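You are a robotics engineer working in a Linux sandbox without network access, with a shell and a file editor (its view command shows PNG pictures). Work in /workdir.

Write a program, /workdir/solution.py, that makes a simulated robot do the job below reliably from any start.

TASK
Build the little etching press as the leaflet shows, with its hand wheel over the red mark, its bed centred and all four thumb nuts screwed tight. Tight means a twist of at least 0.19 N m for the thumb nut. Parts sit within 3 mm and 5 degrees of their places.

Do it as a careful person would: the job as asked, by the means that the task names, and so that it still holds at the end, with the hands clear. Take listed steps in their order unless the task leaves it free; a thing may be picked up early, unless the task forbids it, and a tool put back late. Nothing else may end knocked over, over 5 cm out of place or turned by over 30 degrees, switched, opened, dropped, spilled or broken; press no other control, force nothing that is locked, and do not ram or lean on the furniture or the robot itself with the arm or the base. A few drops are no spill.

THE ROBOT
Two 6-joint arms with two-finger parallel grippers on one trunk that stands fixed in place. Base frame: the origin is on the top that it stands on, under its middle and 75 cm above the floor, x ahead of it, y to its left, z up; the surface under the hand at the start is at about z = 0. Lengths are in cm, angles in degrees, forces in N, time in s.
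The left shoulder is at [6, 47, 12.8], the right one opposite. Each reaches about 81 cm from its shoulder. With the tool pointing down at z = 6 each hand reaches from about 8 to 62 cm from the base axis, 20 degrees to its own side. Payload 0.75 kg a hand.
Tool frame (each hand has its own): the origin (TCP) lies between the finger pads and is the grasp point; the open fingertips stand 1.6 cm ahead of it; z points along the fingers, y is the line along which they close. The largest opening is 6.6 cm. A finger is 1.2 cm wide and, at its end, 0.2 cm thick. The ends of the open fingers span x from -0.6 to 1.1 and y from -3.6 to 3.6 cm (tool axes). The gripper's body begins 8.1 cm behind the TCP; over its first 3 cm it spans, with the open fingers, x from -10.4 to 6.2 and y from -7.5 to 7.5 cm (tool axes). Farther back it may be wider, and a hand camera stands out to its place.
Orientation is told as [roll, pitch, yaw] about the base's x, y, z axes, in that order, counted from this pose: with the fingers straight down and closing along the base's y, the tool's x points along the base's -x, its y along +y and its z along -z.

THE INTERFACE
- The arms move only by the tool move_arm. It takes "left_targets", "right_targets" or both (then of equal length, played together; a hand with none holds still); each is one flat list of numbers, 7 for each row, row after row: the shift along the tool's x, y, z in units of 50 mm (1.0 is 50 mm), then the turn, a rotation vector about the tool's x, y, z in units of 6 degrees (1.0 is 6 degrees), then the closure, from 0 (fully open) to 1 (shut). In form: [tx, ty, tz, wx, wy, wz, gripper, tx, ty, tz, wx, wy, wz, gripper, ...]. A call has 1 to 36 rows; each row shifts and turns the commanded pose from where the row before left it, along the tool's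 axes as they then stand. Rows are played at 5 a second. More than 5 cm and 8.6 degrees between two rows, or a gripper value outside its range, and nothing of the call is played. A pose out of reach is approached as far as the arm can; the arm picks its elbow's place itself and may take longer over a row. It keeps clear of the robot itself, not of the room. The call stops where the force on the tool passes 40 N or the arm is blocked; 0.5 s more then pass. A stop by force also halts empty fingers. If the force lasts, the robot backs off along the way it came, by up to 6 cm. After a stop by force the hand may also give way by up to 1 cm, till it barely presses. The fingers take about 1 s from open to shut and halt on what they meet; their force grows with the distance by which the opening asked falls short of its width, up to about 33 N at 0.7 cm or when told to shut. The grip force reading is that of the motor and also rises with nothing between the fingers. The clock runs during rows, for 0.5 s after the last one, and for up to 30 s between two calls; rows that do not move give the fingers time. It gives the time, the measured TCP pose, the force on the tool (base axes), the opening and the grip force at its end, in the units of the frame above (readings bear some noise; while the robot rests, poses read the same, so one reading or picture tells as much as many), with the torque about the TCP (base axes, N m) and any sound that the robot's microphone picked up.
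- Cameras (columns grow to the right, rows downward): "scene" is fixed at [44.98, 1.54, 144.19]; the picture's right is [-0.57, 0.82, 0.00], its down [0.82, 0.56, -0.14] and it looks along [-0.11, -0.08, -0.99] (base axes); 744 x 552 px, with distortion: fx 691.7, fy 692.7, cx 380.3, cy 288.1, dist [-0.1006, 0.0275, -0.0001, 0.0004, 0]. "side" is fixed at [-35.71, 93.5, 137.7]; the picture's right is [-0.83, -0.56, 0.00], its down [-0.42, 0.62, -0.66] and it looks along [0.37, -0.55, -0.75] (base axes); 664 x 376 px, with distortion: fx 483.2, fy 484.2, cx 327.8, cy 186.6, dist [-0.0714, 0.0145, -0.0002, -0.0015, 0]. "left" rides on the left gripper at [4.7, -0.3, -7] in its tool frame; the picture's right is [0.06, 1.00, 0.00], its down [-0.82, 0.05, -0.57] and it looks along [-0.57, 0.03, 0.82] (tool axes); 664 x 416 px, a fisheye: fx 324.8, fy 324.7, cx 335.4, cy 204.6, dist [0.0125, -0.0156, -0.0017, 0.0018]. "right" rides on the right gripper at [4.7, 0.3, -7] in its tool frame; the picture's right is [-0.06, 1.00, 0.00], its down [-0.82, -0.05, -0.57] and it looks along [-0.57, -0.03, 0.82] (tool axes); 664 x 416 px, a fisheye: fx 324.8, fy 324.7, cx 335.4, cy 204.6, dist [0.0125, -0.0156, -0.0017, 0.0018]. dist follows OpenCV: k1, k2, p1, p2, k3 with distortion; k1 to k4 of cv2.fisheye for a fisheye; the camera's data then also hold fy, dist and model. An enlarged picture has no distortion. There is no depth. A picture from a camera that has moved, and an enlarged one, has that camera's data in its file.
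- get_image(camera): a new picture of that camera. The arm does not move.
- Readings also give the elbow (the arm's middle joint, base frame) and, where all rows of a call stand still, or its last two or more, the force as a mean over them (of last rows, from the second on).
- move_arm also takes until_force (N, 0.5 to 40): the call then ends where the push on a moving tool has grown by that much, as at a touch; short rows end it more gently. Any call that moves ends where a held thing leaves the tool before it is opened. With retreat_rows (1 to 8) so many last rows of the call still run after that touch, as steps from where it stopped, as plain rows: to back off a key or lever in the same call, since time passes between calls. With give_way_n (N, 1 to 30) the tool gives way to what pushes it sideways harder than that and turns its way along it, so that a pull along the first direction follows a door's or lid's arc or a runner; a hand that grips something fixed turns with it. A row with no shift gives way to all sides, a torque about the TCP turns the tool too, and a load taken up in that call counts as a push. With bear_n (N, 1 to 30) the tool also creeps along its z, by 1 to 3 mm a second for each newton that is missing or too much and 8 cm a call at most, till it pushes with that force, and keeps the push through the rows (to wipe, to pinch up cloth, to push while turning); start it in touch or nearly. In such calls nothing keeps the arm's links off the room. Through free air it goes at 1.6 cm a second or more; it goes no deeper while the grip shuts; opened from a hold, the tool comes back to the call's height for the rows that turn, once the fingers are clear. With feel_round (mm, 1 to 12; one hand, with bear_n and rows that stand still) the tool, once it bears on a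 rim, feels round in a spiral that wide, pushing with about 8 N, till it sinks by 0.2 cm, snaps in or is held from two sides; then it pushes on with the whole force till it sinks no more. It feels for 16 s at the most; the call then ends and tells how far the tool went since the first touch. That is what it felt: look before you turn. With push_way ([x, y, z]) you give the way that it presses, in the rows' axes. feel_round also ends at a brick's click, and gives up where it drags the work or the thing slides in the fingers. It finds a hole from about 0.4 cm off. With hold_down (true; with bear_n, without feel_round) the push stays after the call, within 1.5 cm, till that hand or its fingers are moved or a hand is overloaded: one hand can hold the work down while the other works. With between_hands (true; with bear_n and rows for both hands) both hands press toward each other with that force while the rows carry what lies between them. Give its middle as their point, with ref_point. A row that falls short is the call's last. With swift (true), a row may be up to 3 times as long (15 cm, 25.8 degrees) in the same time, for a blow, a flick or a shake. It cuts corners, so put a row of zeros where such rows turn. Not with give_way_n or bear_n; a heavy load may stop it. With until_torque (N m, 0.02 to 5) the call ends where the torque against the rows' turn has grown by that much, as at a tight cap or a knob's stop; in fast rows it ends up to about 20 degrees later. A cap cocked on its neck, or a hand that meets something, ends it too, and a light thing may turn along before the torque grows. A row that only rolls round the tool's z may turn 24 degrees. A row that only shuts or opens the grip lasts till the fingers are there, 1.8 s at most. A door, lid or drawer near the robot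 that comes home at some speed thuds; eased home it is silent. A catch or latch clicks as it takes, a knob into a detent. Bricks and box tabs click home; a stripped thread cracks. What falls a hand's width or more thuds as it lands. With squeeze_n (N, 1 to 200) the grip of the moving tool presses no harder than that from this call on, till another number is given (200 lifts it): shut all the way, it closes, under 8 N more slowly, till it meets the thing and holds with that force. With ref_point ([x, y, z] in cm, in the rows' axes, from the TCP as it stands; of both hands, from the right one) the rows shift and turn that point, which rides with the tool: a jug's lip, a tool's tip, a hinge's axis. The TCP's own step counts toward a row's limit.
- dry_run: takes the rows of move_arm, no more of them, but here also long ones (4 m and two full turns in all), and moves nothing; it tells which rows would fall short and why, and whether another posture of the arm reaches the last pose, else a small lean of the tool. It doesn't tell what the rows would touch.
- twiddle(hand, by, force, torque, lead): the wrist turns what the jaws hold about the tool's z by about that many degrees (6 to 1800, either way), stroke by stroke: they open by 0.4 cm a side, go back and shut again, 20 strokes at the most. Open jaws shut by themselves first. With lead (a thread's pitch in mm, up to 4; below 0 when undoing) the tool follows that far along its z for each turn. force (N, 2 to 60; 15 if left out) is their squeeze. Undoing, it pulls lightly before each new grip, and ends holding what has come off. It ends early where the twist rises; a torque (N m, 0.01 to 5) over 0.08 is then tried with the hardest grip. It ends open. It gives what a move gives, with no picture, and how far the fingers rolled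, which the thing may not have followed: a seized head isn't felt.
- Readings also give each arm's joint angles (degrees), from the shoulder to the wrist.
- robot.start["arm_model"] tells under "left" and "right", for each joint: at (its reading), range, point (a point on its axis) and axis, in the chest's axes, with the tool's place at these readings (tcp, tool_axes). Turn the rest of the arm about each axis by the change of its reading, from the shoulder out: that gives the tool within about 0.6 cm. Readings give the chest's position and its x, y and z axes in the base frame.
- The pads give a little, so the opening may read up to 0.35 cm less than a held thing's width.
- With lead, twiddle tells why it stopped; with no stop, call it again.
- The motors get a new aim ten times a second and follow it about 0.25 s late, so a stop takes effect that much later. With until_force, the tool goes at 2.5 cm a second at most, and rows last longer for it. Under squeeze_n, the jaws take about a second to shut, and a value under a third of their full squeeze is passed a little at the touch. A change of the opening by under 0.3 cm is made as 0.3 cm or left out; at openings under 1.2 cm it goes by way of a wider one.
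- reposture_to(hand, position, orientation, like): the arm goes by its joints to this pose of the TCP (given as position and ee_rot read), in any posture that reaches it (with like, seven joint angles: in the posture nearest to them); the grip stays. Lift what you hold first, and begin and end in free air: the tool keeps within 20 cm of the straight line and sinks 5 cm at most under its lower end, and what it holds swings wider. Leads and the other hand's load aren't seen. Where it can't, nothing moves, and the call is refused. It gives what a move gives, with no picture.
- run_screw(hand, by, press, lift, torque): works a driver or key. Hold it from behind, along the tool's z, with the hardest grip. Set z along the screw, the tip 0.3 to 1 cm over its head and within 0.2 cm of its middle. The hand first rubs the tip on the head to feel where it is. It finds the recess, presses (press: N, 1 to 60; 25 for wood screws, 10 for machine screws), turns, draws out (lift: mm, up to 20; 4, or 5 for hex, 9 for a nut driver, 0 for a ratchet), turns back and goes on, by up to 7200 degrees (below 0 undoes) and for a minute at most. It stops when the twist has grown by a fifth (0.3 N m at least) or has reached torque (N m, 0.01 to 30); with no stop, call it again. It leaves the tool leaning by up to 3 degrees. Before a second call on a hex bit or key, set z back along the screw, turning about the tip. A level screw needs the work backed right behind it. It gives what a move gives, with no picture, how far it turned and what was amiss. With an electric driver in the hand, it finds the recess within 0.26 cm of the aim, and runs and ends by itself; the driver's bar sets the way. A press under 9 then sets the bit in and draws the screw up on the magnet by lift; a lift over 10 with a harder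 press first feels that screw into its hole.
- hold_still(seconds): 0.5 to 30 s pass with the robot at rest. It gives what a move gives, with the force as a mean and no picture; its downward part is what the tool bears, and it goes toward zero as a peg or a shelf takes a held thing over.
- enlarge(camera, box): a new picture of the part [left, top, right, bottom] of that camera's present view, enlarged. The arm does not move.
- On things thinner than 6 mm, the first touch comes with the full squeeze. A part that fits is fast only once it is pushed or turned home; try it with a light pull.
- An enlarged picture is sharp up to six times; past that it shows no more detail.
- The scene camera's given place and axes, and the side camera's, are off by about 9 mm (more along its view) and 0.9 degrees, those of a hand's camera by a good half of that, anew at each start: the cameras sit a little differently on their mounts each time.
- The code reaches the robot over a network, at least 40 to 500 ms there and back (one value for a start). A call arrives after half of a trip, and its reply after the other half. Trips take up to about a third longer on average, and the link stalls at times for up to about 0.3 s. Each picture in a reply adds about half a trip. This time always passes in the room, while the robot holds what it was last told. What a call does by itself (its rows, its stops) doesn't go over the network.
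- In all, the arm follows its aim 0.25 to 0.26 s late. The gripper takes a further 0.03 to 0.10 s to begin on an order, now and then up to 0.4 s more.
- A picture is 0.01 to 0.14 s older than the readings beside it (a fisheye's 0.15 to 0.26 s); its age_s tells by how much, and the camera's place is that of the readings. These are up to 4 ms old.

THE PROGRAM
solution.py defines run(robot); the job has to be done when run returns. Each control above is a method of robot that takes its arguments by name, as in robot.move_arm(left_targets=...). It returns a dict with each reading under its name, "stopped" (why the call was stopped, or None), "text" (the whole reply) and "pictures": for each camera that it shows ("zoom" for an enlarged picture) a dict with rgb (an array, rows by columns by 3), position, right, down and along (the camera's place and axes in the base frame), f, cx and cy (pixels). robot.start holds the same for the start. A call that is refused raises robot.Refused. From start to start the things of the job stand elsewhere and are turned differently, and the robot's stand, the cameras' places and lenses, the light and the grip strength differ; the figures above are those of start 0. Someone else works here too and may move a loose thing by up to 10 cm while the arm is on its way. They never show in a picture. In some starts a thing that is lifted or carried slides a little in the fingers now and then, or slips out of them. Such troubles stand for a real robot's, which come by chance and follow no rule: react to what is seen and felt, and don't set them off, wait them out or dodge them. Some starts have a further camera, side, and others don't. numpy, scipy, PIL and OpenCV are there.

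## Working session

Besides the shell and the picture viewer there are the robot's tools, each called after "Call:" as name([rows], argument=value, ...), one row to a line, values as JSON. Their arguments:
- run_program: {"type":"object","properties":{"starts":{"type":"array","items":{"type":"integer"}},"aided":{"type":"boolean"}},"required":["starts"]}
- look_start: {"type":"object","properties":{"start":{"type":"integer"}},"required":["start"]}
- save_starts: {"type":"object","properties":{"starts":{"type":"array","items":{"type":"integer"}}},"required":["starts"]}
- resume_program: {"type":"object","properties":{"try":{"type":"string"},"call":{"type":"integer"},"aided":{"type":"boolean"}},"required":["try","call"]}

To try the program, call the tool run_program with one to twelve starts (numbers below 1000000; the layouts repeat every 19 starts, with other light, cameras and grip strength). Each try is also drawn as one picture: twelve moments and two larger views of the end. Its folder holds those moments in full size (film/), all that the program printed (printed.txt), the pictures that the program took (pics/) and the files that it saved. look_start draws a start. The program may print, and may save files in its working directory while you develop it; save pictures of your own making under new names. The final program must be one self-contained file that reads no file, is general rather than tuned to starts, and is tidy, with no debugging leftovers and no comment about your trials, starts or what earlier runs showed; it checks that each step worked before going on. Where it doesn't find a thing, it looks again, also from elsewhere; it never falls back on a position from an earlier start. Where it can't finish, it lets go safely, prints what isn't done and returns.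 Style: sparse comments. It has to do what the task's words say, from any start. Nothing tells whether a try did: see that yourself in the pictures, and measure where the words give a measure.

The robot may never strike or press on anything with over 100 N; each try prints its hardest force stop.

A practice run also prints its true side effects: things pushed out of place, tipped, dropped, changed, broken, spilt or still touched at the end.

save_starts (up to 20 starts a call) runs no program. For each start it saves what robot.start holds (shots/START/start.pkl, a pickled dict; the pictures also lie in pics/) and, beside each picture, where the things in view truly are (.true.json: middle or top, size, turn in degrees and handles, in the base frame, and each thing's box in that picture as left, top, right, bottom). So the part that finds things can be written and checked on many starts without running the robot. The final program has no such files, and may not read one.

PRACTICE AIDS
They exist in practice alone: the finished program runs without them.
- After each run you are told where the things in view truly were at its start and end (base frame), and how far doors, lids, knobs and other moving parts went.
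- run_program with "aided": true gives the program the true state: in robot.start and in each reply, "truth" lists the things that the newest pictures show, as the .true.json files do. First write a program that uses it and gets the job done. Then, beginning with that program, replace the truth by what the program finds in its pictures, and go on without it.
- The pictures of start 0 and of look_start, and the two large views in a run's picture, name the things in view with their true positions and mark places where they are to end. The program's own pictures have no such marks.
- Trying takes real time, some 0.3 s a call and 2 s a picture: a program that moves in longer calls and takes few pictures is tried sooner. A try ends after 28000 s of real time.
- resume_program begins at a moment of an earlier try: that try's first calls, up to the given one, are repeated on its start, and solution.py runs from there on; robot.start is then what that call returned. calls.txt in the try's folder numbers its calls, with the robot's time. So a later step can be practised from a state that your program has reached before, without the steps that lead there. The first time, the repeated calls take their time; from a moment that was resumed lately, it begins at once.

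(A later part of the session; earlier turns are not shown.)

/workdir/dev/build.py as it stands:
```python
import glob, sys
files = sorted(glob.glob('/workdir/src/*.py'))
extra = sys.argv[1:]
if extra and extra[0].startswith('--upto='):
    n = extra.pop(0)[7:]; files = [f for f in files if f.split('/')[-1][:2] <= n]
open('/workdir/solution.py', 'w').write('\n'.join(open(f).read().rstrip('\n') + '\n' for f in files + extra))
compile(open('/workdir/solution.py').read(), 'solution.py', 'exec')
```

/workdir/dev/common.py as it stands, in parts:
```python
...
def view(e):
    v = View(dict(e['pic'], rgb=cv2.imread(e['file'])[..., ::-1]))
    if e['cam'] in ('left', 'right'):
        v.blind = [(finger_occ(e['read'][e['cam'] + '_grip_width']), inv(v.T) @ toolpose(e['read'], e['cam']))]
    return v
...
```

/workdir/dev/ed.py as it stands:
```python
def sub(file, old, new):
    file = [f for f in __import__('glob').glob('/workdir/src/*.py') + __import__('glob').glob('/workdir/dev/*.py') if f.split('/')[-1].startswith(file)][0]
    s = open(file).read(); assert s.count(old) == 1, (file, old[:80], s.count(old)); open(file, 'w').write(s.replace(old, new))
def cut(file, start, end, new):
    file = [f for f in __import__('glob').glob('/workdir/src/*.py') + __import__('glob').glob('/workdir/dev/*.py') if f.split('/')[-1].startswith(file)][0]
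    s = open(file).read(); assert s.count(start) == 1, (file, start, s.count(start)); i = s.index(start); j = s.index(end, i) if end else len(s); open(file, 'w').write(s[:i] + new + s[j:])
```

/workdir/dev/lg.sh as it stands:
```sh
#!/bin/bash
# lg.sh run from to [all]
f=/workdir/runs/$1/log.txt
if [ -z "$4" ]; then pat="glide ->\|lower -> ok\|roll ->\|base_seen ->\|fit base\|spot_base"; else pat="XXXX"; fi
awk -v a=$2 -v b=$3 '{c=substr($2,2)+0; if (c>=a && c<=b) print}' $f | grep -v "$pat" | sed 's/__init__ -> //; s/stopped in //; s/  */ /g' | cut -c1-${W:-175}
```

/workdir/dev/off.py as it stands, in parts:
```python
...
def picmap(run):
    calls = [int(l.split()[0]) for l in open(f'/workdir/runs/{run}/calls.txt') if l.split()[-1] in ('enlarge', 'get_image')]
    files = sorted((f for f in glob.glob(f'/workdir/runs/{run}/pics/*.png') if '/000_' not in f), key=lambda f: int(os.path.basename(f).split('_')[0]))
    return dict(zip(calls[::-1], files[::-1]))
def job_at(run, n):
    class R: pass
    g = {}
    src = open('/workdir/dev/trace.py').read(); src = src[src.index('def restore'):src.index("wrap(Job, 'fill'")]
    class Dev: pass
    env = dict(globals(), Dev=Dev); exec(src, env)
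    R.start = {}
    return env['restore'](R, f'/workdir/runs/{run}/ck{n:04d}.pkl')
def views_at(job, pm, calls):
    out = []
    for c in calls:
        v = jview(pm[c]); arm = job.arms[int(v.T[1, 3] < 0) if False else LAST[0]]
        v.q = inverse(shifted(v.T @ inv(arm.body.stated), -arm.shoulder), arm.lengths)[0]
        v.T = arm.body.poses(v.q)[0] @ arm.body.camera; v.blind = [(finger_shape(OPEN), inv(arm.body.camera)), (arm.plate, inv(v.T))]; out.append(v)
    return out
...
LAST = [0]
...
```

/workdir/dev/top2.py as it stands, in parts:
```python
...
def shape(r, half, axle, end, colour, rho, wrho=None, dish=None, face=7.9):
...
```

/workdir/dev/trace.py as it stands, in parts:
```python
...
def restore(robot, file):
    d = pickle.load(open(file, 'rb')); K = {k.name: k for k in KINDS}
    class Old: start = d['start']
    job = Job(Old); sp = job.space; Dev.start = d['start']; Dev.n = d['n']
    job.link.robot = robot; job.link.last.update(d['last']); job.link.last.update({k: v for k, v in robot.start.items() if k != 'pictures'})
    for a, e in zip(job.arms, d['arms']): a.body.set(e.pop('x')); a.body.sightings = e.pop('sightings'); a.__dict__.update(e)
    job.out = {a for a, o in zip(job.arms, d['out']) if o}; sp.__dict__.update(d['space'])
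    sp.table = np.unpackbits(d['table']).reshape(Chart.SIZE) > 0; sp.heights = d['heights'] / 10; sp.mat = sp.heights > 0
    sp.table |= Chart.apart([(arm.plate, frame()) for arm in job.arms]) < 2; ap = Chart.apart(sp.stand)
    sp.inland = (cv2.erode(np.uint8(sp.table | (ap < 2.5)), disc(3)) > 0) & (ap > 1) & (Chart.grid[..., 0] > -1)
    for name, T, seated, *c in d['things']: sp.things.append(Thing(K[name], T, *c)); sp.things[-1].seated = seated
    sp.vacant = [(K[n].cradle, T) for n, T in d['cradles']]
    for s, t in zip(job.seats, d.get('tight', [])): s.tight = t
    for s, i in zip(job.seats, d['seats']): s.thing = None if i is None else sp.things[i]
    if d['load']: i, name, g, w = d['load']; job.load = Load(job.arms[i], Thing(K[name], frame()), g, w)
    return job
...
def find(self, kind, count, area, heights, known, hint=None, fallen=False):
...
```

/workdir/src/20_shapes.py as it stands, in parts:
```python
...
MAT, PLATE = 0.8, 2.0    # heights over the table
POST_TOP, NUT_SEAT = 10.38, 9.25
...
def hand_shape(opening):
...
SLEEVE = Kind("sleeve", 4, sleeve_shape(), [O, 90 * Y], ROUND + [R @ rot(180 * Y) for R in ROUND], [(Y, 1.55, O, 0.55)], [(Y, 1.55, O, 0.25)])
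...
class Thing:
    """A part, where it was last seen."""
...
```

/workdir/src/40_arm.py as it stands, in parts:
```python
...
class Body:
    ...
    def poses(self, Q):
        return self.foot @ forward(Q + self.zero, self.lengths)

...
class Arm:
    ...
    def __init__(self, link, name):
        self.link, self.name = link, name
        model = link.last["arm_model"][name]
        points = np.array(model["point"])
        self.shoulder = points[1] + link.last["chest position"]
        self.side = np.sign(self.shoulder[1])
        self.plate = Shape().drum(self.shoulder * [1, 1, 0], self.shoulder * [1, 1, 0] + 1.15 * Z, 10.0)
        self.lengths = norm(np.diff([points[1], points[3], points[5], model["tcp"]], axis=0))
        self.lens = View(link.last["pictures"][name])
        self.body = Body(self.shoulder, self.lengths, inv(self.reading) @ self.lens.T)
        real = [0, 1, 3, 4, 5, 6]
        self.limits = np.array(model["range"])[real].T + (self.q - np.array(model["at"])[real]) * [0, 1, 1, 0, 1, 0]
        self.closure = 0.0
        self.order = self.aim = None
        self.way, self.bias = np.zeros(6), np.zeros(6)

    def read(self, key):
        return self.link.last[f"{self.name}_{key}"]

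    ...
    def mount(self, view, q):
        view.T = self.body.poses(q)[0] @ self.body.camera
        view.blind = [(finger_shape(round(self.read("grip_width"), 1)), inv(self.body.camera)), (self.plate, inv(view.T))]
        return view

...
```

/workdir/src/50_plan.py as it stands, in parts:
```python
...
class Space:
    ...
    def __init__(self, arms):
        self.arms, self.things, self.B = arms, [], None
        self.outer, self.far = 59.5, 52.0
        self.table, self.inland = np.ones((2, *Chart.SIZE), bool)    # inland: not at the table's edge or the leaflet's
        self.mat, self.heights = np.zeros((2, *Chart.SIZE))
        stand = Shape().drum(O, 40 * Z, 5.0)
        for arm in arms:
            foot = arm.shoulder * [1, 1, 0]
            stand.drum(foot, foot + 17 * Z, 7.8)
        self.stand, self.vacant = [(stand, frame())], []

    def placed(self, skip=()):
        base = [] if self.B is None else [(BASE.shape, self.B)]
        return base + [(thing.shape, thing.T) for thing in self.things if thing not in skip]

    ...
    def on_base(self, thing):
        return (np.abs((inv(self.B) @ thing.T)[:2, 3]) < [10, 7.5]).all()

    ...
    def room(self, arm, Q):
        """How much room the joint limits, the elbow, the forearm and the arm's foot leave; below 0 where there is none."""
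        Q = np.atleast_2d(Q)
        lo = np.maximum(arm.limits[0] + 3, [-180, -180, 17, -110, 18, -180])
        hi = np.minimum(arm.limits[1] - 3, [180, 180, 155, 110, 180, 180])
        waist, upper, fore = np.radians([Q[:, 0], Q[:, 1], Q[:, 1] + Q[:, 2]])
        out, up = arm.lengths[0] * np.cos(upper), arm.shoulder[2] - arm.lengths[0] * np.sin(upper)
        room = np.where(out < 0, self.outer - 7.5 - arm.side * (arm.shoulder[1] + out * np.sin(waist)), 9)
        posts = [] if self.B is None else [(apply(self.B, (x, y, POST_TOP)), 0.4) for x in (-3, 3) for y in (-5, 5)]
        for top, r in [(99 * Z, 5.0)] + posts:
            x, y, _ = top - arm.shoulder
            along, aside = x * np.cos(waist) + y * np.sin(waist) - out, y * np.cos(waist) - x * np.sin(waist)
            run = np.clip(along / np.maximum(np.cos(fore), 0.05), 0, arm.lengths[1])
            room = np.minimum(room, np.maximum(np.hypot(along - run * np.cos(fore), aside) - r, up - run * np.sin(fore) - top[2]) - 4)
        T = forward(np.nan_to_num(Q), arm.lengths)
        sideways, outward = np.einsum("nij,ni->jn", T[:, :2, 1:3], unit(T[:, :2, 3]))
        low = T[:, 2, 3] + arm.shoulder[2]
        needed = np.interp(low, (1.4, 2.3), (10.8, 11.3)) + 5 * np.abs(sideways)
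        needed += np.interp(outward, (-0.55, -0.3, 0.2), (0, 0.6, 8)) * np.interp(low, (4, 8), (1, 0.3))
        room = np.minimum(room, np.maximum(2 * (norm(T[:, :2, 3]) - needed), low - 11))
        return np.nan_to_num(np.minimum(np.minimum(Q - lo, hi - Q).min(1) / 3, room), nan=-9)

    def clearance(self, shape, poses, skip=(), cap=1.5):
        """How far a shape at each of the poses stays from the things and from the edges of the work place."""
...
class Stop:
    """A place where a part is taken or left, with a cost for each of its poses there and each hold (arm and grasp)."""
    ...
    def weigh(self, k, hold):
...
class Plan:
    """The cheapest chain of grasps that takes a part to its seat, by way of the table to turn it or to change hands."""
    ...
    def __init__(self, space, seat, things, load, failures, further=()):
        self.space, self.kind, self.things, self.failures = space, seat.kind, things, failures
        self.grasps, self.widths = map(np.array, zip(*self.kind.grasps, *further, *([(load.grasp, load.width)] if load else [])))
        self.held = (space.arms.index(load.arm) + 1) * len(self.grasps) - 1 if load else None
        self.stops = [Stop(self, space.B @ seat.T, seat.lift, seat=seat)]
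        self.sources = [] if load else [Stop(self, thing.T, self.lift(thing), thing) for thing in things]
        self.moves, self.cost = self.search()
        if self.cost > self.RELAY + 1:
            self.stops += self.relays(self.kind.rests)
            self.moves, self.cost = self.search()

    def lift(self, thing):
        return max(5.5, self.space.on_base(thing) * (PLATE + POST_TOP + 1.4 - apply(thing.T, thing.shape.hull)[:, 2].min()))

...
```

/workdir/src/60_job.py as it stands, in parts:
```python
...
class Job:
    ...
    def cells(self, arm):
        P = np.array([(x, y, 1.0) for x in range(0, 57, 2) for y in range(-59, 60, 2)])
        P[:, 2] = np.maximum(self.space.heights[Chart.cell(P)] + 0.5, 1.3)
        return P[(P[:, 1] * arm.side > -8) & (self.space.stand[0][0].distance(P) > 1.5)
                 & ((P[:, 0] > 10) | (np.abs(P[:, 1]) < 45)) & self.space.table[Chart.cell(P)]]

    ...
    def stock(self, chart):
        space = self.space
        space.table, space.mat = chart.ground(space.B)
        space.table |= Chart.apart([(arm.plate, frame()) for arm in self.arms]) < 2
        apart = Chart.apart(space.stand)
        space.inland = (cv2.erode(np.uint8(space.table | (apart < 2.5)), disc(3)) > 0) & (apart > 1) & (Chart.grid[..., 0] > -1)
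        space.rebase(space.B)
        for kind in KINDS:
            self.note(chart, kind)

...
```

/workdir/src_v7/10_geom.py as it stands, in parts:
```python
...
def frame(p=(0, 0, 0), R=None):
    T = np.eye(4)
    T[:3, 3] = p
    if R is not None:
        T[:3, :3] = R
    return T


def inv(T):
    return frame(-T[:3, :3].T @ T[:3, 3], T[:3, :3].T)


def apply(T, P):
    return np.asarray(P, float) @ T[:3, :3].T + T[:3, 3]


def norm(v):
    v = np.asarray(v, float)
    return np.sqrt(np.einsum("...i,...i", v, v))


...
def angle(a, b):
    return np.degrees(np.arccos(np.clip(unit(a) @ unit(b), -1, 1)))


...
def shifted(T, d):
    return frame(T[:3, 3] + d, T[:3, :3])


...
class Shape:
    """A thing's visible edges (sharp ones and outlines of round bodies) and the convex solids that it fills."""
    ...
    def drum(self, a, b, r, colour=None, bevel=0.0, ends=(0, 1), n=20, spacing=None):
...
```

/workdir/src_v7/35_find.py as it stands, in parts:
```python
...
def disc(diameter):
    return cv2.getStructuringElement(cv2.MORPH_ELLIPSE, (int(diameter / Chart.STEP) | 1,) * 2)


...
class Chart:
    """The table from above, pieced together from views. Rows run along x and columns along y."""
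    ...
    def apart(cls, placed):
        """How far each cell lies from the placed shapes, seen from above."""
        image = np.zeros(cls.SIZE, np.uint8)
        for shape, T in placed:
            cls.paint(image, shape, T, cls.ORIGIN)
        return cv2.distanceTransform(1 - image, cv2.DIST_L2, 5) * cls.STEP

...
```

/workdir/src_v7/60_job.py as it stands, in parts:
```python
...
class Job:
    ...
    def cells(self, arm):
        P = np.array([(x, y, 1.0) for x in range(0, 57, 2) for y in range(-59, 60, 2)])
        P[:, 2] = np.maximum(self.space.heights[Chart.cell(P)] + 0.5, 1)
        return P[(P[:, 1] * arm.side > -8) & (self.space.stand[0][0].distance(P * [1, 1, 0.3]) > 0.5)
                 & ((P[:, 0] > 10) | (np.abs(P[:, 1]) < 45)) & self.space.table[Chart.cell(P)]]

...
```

```bash
cd /workdir && cat > dev/foot4.py <<'E'
exec(open('/workdir/dev/off.py').read())
run='023_start54'
job=job_at(run,473); sp=job.space; arm=job.arms[1]
seat=[s for s in job.seats if not s.thing][0]
t=Thing(SLEEVE,frame((14.92,-50.74,.7))); sp.things.append(t)
p=Plan(sp,seat,[t],None,[],SLEEVE.ends); s=p.sources[0]
print(p.cost, p.moves)
s=Stop(p,t.T,5.5,t); G=len(p.grasps)
for k,g in ((0,48),(0,128),(12,33),(0,46),(0,126)):
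    print(k,g,s.cost[k,G+g], s.weigh(k,G+g)[1])
    T=s.poses[k]@p.grasps[g]; path=np.array([shifted(T,s.ups[k,g]*h) for h in (0.1,.35,.6,.9,1.3,2,3,4,5)])
    print(sp.clearance(hand_shape(2.5),path,[t]))
print(sp.outer, sp.far)
E
python3 dev/foot4.py
```

```text
inf []
0 48 3.8694497322776944 inf
[ 1.09  1.24  1.17  1.08  0.97  0.77  0.49  0.21 -0.07]
0 128 3.2216070844989466 inf
[ 1.24  1.17  1.1   1.01  0.9   0.71  0.43  0.14 -0.14]
12 33 3.86944973227771 inf
[ 1.09  1.24  1.17  1.08  0.97  0.77  0.49  0.21 -0.07]
0 46 inf 2.6795610763258506
[0.21 0.22 0.4  0.41 0.58 0.94 1.26 1.06 0.87]
0 126 inf 1.8536454468785841
[0.22 0.4  0.4  0.58 0.76 0.94 1.21 1.01 0.81]
62.4485102563869 52.0
```

```bash
cd /workdir && cat > dev/foot3.py <<'E'
exec(open('/workdir/dev/off.py').read())
run='023_start54'
job=job_at(run,473); pm=picmap(run); LAST[0]=1; sp=job.space; arm=job.arms[1]
for R,H in ((0.1,.1),(9.5,1.15),(10,.8),(10.3,.6)):
  arm.plate=Shape().drum(arm.shoulder*[1,1,0],arm.shoulder*[1,1,0]+H*Z,R); print(R,H)
  for calls in ([470,473],[477,487],[508,723],[873,896],[1144,1147]):
    chart=Chart(views_at(job,pm,calls)); area=(norm(Chart.grid-[20.4,-51.6,0])<18)&sp.inland&chart.clear&(Chart.apart(sp.stand)>1.7)
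    fits=chart.find(SLEEVE,3,area,sp.heights,sp.placed())
    print('  ',calls,*[f'| {f.worth:.2f} {f.score:.2f} n{f.count} {f.T[:3,3].round(1)} {round(angle(f.T[:3,2],Z))}' for f in fits])
E
python3 dev/foot3.py
```

```text
0.1 0.1
   [470, 473] | 0.39 0.56 n33 [ 15.2 -43.6   0.8] 90 | 0.31 0.36 n138 [ 22.5 -47.2   1.6] 90
   [477, 487] | 0.52 0.56 n148 [ 14.8 -50.8   0.7] 0
   [508, 723] | 0.54 0.59 n146 [ 14.9 -50.8   0.7] 0
   [873, 896] | 0.53 0.57 n150 [ 14.9 -50.8   0.7] 0
   [1144, 1147] | 0.55 0.60 n154 [ 14.9 -50.8   0.7] 0 | 0.29 0.36 n69 [ 32.3 -48.    0.8] 90 | 0.28 0.33 n129 [ 26.9 -48.1   0.8] 90
9.5 1.15
   [470, 473] | 0.40 0.56 n35 [ 15.2 -43.6   0.8] 90 | 0.31 0.36 n139 [ 22.5 -47.2   1.6] 90
   [477, 487] | 0.56 0.61 n135 [ 14.8 -50.8   0.7] 0
   [508, 723] | 0.55 0.59 n141 [ 14.9 -50.7   0.7] 0 | 0.31 0.38 n72 [ 15.2 -45.3   0.8] 90
   [873, 896] | 0.55 0.60 n136 [ 14.9 -50.7   0.7] 0 | 0.33 0.40 n78 [  3.1 -56.2   0.8] 90
   [1144, 1147] | 0.55 0.60 n138 [ 14.9 -50.8   0.7] 0 | 0.30 0.35 n129 [ 26.9 -48.1   0.8] 90 | 0.29 0.36 n69 [ 32.3 -48.    0.8] 90
10 0.8
   [470, 473] | 0.39 0.56 n33 [ 15.2 -43.6   0.8] 90 | 0.32 0.37 n140 [ 22.5 -47.2   1.6] 90
   [477, 487] | 0.59 0.64 n129 [ 14.8 -50.8   0.7] 0 | 0.29 0.34 n140 [ 15.3 -49.4   0.8] 90
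   [508, 723] | 0.55 0.60 n130 [ 14.9 -50.8   0.7] 0
   [873, 896] | 0.57 0.62 n132 [ 14.9 -50.7   0.7] 0 | 0.31 0.36 n138 [ 15.2 -49.3   0.8] 90 | 0.30 0.37 n88 [  3.  -56.1   0.8] 90
   [1144, 1147] | 0.58 0.63 n135 [ 14.9 -50.8   0.7] 0 | 0.31 0.38 n72 [ 32.3 -48.    0.8] 90 | 0.30 0.35 n129 [ 26.9 -48.1   0.8] 90
10.3 0.6
   [470, 473] | 0.40 0.56 n35 [ 15.2 -43.6   0.8] 90 | 0.31 0.36 n139 [ 22.5 -47.2   1.6] 90
   [477, 487] | 0.61 0.67 n128 [ 14.8 -50.8   0.7] 0 | 0.30 0.35 n138 [ 15.3 -49.4   0.8] 90
   [508, 723] | 0.57 0.63 n125 [ 14.9 -50.7   0.7] 0 | 0.29 0.36 n70 [ 15.2 -43.5   0.8] 90
   [873, 896] | 0.58 0.63 n131 [ 14.9 -50.8   0.7] 0 | 0.31 0.35 n138 [ 15.2 -49.3   0.8] 90 | 0.30 0.36 n96 [  2.7 -56.    0.8] 90
   [1144, 1147] | 0.60 0.66 n131 [ 14.9 -50.8   0.7] 0 | 0.33 0.39 n99 [ 14.1 -51.9   0.8] 90 | 0.30 0.37 n70 [ 32.3 -48.    0.8] 90
```

```bash
cd /workdir && cat > /tmp/e.py <<'E'
exec(open('/workdir/dev/ed.py').read())
sub('40_', '''        self.plate = Shape().drum(self.shoulder * [1, 1, 0], self.shoulder * [1, 1, 0] + 1.15 * Z, 10.0)
''', '')
sub('40_', ''', (self.plate, inv(view.T))]''', ''']''')
sub('50_', '''            foot = arm.shoulder * [1, 1, 0]
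            stand.drum(foot, foot + 17 * Z, 7.8)''', '''            stand.drum(arm.shoulder * [1, 1, 0], arm.shoulder * [1, 1, 0] + 17 * Z, 7.8)''')
sub('60_', '''+ 0.5, 1.3)''', '''+ 0.5, 1)''')
sub('60_', '''        space.table |= Chart.apart([(arm.plate, frame()) for arm in self.arms]) < 2
        apart = Chart.apart(space.stand)
        space.inland = (cv2.erode(np.uint8(space.table | (apart < 2.5)), disc(3)) > 0) & (apart > 1) & (Chart.grid[..., 0] > -1)
''', '''        apart = Chart.apart(space.stand)
        space.table |= apart < 4    # a part can lie on the flange of an arm's foot
        space.inland = (cv2.erode(np.uint8(space.table), disc(3)) > 0) & (apart > 1.6) & (Chart.grid[..., 0] > -1)
''')
sub('trace', '''    sp.table |= Chart.apart([(arm.plate, frame()) for arm in job.arms]) < 2; ap = Chart.apart(sp.stand)
    sp.inland = (cv2.erode(np.uint8(sp.table | (ap < 2.5)), disc(3)) > 0) & (ap > 1) & (Chart.grid[..., 0] > -1)''',
'''    ap = Chart.apart(sp.stand); sp.table |= ap < 4
    sp.inland = (cv2.erode(np.uint8(sp.table), disc(3)) > 0) & (ap > 1.6) & (Chart.grid[..., 0] > -1)''')
sub('off', ''', (arm.plate, inv(v.T))]; out''', ''']; out''')
sub('50_', '''[Stop(self, thing.T, self.lift(thing), thing) for thing in things]''', '''[Stop(self, thing.T, max(4.0 if further else 5.5, self.lift(thing)), thing) for thing in things]''')
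sub('50_', '''        return max(5.5, self.space.on_base(thing) * (PLATE + POST_TOP + 1.4 - apply(thing.T, thing.shape.hull)[:, 2].min()))''',
'''        return self.space.on_base(thing) * (PLATE + POST_TOP + 1.4 - apply(thing.T, thing.shape.hull)[:, 2].min())''')
E
python3 /tmp/e.py; python3 dev/foot4.py | head -1; echo "RESUME='/workdir/runs/023_start54/ck0461.pkl'; LIMIT=1300" > dev/res.py; python3 dev/build.py dev/trace.py dev/res.py; grep -n "461" runs/023_start54/calls.txt | head -3
```

```text
10.405240488452552 [<__main__.Move object at 0x7f111be5cad0>, <__main__.Move object at 0x7f111be9d250>]
268:268 461.1 s move_arm
269:269 461.9 s move_arm
461:461 776.9 s enlarge
```

Call:
resume_program(try="023_start54", call=461, aided=true)

```text
start 54: the program ran to its end; ended at 1303 s after 259 calls; force stops 0; side effects: none; picture: runs/024_start54/film.png
truly, at the start (base frame, cm): bearing block middle [33.0, 12.1, 2.3], turned -9.0 degrees; bearing block middle [45.6, 20.2, 2.3], turned -172.0 degrees; bearing block middle [25.2, 14.7, 2.3], turned -51.0 degrees; bearing block middle [27.3, 21.5, 2.3], turned -90.0 degrees; lower press roller middle [37.9, 12.0, 2.6], turned -180.0 degrees; thin bed roller middle [35.8, 27.0, 2.0], turned -180.0 degrees; thin bed roller middle [41.8, 27.0, 2.0], turned -180.0 degrees; spacer sleeve middle [45.9, -10.1, 1.5], turned -48.0 degrees; spacer sleeve middle [18.1, -19.5, 0.7], turned -59.0 degrees; spacer sleeve middle [17.9, -40.0, 0.7], turned 146.0 degrees; spacer sleeve middle [20.9, -51.7, 0.7], turned -104.0 degrees; press bed middle [33.3, -21.3, 1.4], turned -90.0 degrees; top press roller middle [39.9, -36.6, 3.9], turned -180.0 degrees; bridge bar middle [27.3, 26.5, 1.3],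 turned -90.0 degrees; bridge bar middle [35.2, 44.3, 0.5], turned 4.0 degrees; thumb nut middle [32.9, -29.5, 1.7], turned -30.0 degrees
truly, at the end (base frame, cm): bearing block middle [33.0, 12.1, 2.3], turned -9.0 degrees; bearing block middle [32.8, -1.5, 3.5], turned 91.0 degrees; bearing block middle [32.8, -11.5, 3.5], turned 90.0 degrees; bearing block middle [27.3, 21.5, 2.3], turned -90.0 degrees; lower press roller middle [32.8, -6.5, 4.3], turned -180.0 degrees; thin bed roller middle [25.3, -6.6, 5.0], turned 0.0 degrees; thin bed roller middle [40.3, -6.4, 5.0], turned 0.0 degrees; spacer sleeve middle [29.7, -1.5, 5.7], turned -160.0 degrees; spacer sleeve middle [29.8, -11.5, 5.7], turned 48.0 degrees; spacer sleeve middle [35.8, -11.5, 5.7], turned 114.0 degrees; spacer sleeve middle [15.4, -50.9, 0.7], turned -103.0 degrees; press bed middle [33.3, -21.3, 1.4], turned -90.0 degrees; top press roller middle [39.9, -36.6, 3.9], turned 180.0 degrees; bridge bar middle [27.3, 26.5, 1.3], turned -90.0 degrees; bridge bar middle [35.2, 44.3, 0.5], turned 4.0 degrees; thumb nut middle [32.9, -29.5, 1.7], turned -30.0 degrees
CRASH lf.aim], **options)
    ~~~~~~~~~^^^^^^^^^^^^^^^^^^^^^^^
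  File "solution.py", line 1059, in play
    self.command("move_arm", **{f"{self.name}_targets": [float(v) for v in rows[i:i + 7 * 36]]}, **options)
    ~~~~~~~~~~~~^^^^^^^^^^^^^^^^^^^^^^^^^^^^^^^^^^^^^^^^^^^^^^^^^^^^^^^^^^^^^^^^^^^^^^^^^^^^^^^^^^^^^^^^^^^
  File "solution.py", line 1032, in command
    reply = self.link.call(control, **arguments)
  File "solution.py", line 2107, in call
    if self.last['clock'] > LIMIT: raise SystemError('too long')
                                   ^^^^^^^^^^^^^^^^^^^^^^^^^^^^^
SystemError: too long
```

```bash
cd /workdir && W=190 bash dev/lg.sh 024_start54 461 640 | grep -v "fit " | head -70
```

```text
 777 c461 fill ======== sleeve [3. 5. 3.7] cpu2 MB122
 777 c461 plan 2.1 right (20.4,-51.6,0.7) l9 e133 r0.05 o3.2 | right (35.5,-1.5,5.7) l9 e46 r0.35 o2.4
 783 c466 recognise -> False [ 20.44 -51.58 0.68] yaw-0 tilt0.0
 783 c466 search SEARCH sleeve [ 20.44 -51.58 0. ]
 794 c473 survey -> 2
 794 c473 note sleeve STRAY [34.3 17. 5.7] t0 STRAY [34.4 7. 5.7] t0 STRAY [40.4 7. 5.7] t0 STRAY [ 20. -32.4 0.7] t0
 794 c473 find sleeve next 0.41 | 0.29 [ 15.18 -49.5 0.8 ] yaw180 tilt90.0
 794 c473 find sleeve FALLEN next 0.40
 794 c473 sides SIDES
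 807 c478 recognise -> True DOUBTFUL [ 14.94 -50.79 0.7 ] yaw0 tilt0.0
 807 c478 search -> FOUND True
 807 c478 plan inf 
 807 c478 sides SIDES
 807 c478 back_off BACK right
 812 c479 anchor -> () F [0.3, -0.1, -1.0] [0.0, 0.01, 0.01]
 821 c485 recognise -> True [ 15.02 -50.83 0.7 ] yaw-0 tilt0.0
 821 c485 plan inf 
 821 c485 plan 12.2 right (15.0,-50.8,0.7) l36 e127 r0.18 o3.2 | right (35.5,-1.5,5.7) l36 e58 r0.60 o2.4
 832 c490 recognise -> True [ 14.99 -50.79 0.68] yaw-0 tilt0.0
 832 c490 plan inf 
 832 c490 plan 10.3 right (15.0,-50.8,0.7) l36 e127 r0.00 o3.2 | right (35.5,-1.5,5.7) l36 e58 r0.35 o2.4
 832 c490 pick right (15.0,-50.8,0.7) l36 e127 r0.00 o3.2
 839 c492 STOP move_arm [('right hand out of reach, approached as far as the arm can', "row 2 (row 2: the arm would meet the robot's body; short by 1.3 cm and 0.0 degrees)")]
 839 c492 glide RAISED Stopped('out of reach')
 839 c492 lower RAISED Stopped('out of reach')
 839 c492 pick RAISED Stopped('out of reach')
 839 c492 back_off BACK right
 840 c493 anchor -> () F [0.6, -1.0, 0.2] [-0.01, 0.02, 0.0]
 843 c494 plan inf 
 843 c494 sides SIDES
 847 c499 recognise -> True [ 14.99 -50.77 0.7 ] yaw-1 tilt0.0
 847 c499 plan inf 
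 847 c499 plan 14.3 right (15.0,-50.8,0.7) l36 e127 r0.00 o3.2 | right (35.5,-1.5,5.7) l36 e58 r0.35 o2.4
 857 c504 recognise -> True [ 14.96 -50.8 0.61] yaw-0 tilt0.6
 857 c504 plan inf 
 857 c504 plan 14.3 right (15.0,-50.8,0.6) l36 e127 r0.00 o3.2 | right (35.5,-1.5,5.7) l36 e58 r0.35 o2.4
 857 c504 pick right (15.0,-50.8,0.6) l36 e127 r0.00 o3.2
 863 c506 STOP move_arm [('right hand out of reach, approached as far as the arm can', "row 2 (row 2: the arm would meet the robot's body; short by 1.2 cm and 0.0 degrees)")]
 863 c506 glide RAISED Stopped('out of reach')
 863 c506 lower RAISED Stopped('out of reach')
 863 c506 pick RAISED Stopped('out of reach')
 863 c506 back_off BACK right
 864 c507 anchor -> () F [0.6, -0.3, -0.3] [0.02, 0.06, -0.04]
 866 c508 plan inf 
 866 c508 sides SIDES
 877 c513 recognise -> True [ 14.95 -50.77 0.7 ] yaw0 tilt0.0
 877 c513 plan inf 
 877 c513 plan 18.2 right (15.0,-50.8,0.7) l36 e127 r0.00 o3.2 | right (35.5,-1.5,5.7) l36 e58 r0.35 o2.4
 892 c518 recognise -> True [ 14.99 -50.76 0.69] yaw-0 tilt0.0
 892 c518 plan inf 
 892 c518 plan 17.7 right (15.0,-50.8,0.7) l36 e127 r0.00 o3.2 | right (35.5,-1.5,5.7) l36 e58 r0.35 o2.4
 892 c518 pick right (15.0,-50.8,0.7) l36 e127 r0.00 o3.2
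 898 c520 STOP move_arm [('right hand out of reach, approached as far as the arm can', "row 2 (row 2: the arm would meet the robot's body; short by 1.2 cm and 1.0 degrees)")]
 898 c520 glide RAISED Stopped('out of reach')
 898 c520 lower RAISED Stopped('out of reach')
 898 c520 pick RAISED Stopped('out of reach')
 898 c520 back_off BACK right
 899 c521 anchor -> () F [1.3, 0.1, 0.0] [-0.01, 0.04, 0.01]
 901 c522 plan inf 
 901 c522 sides SIDES
 901 c522 back_off BACK right
 903 c523 anchor -> () F [-0.2, 0.5, -0.5] [-0.01, 0.01, -0.01]
 904 c524 back_off BACK right
 904 c525 anchor -> () F [0.7, 1.0, -0.1] [0.01, -0.01, 0.0]
 905 c526 back_off BACK right
 906 c527 anchor -> () F [-0.6, 0.0, 0.1] [-0.01, -0.02, 0.01]
 907 c528 back_off BACK right
 908 c529 anchor -> () F [0.2, 0.4, 0.3] [-0.03, -0.01, -0.02]
 908 c530 back_off BACK right
 909 c531 anchor -> () F [0.2, -0.4, -0.3] [0.01, 0.01, -0.02]
```

```bash
cd /workdir && cat > /tmp/e.py <<'E'
exec(open('/workdir/dev/ed.py').read())
sub('50_', '''        needed = np.interp(low, (1.4, 2.3), (10.8, 11.3)) + 5 * np.abs(sideways)
        needed += np.interp(outward, (-0.55, -0.3, 0.2), (0, 0.6, 8)) * np.interp(low, (4, 8), (1, 0.3))
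''', '''        more = np.interp(outward, (-0.7, -0.55, -0.3, 0.2), (-0.5, 0, 0.6, 8)) * np.interp(low, (4, 8), (1, 0.3))
        needed = 11.3 + 5 * np.abs(sideways) + more
''')
E
python3 /tmp/e.py; python3 dev/build.py dev/trace.py
```

```text
(no output)
```

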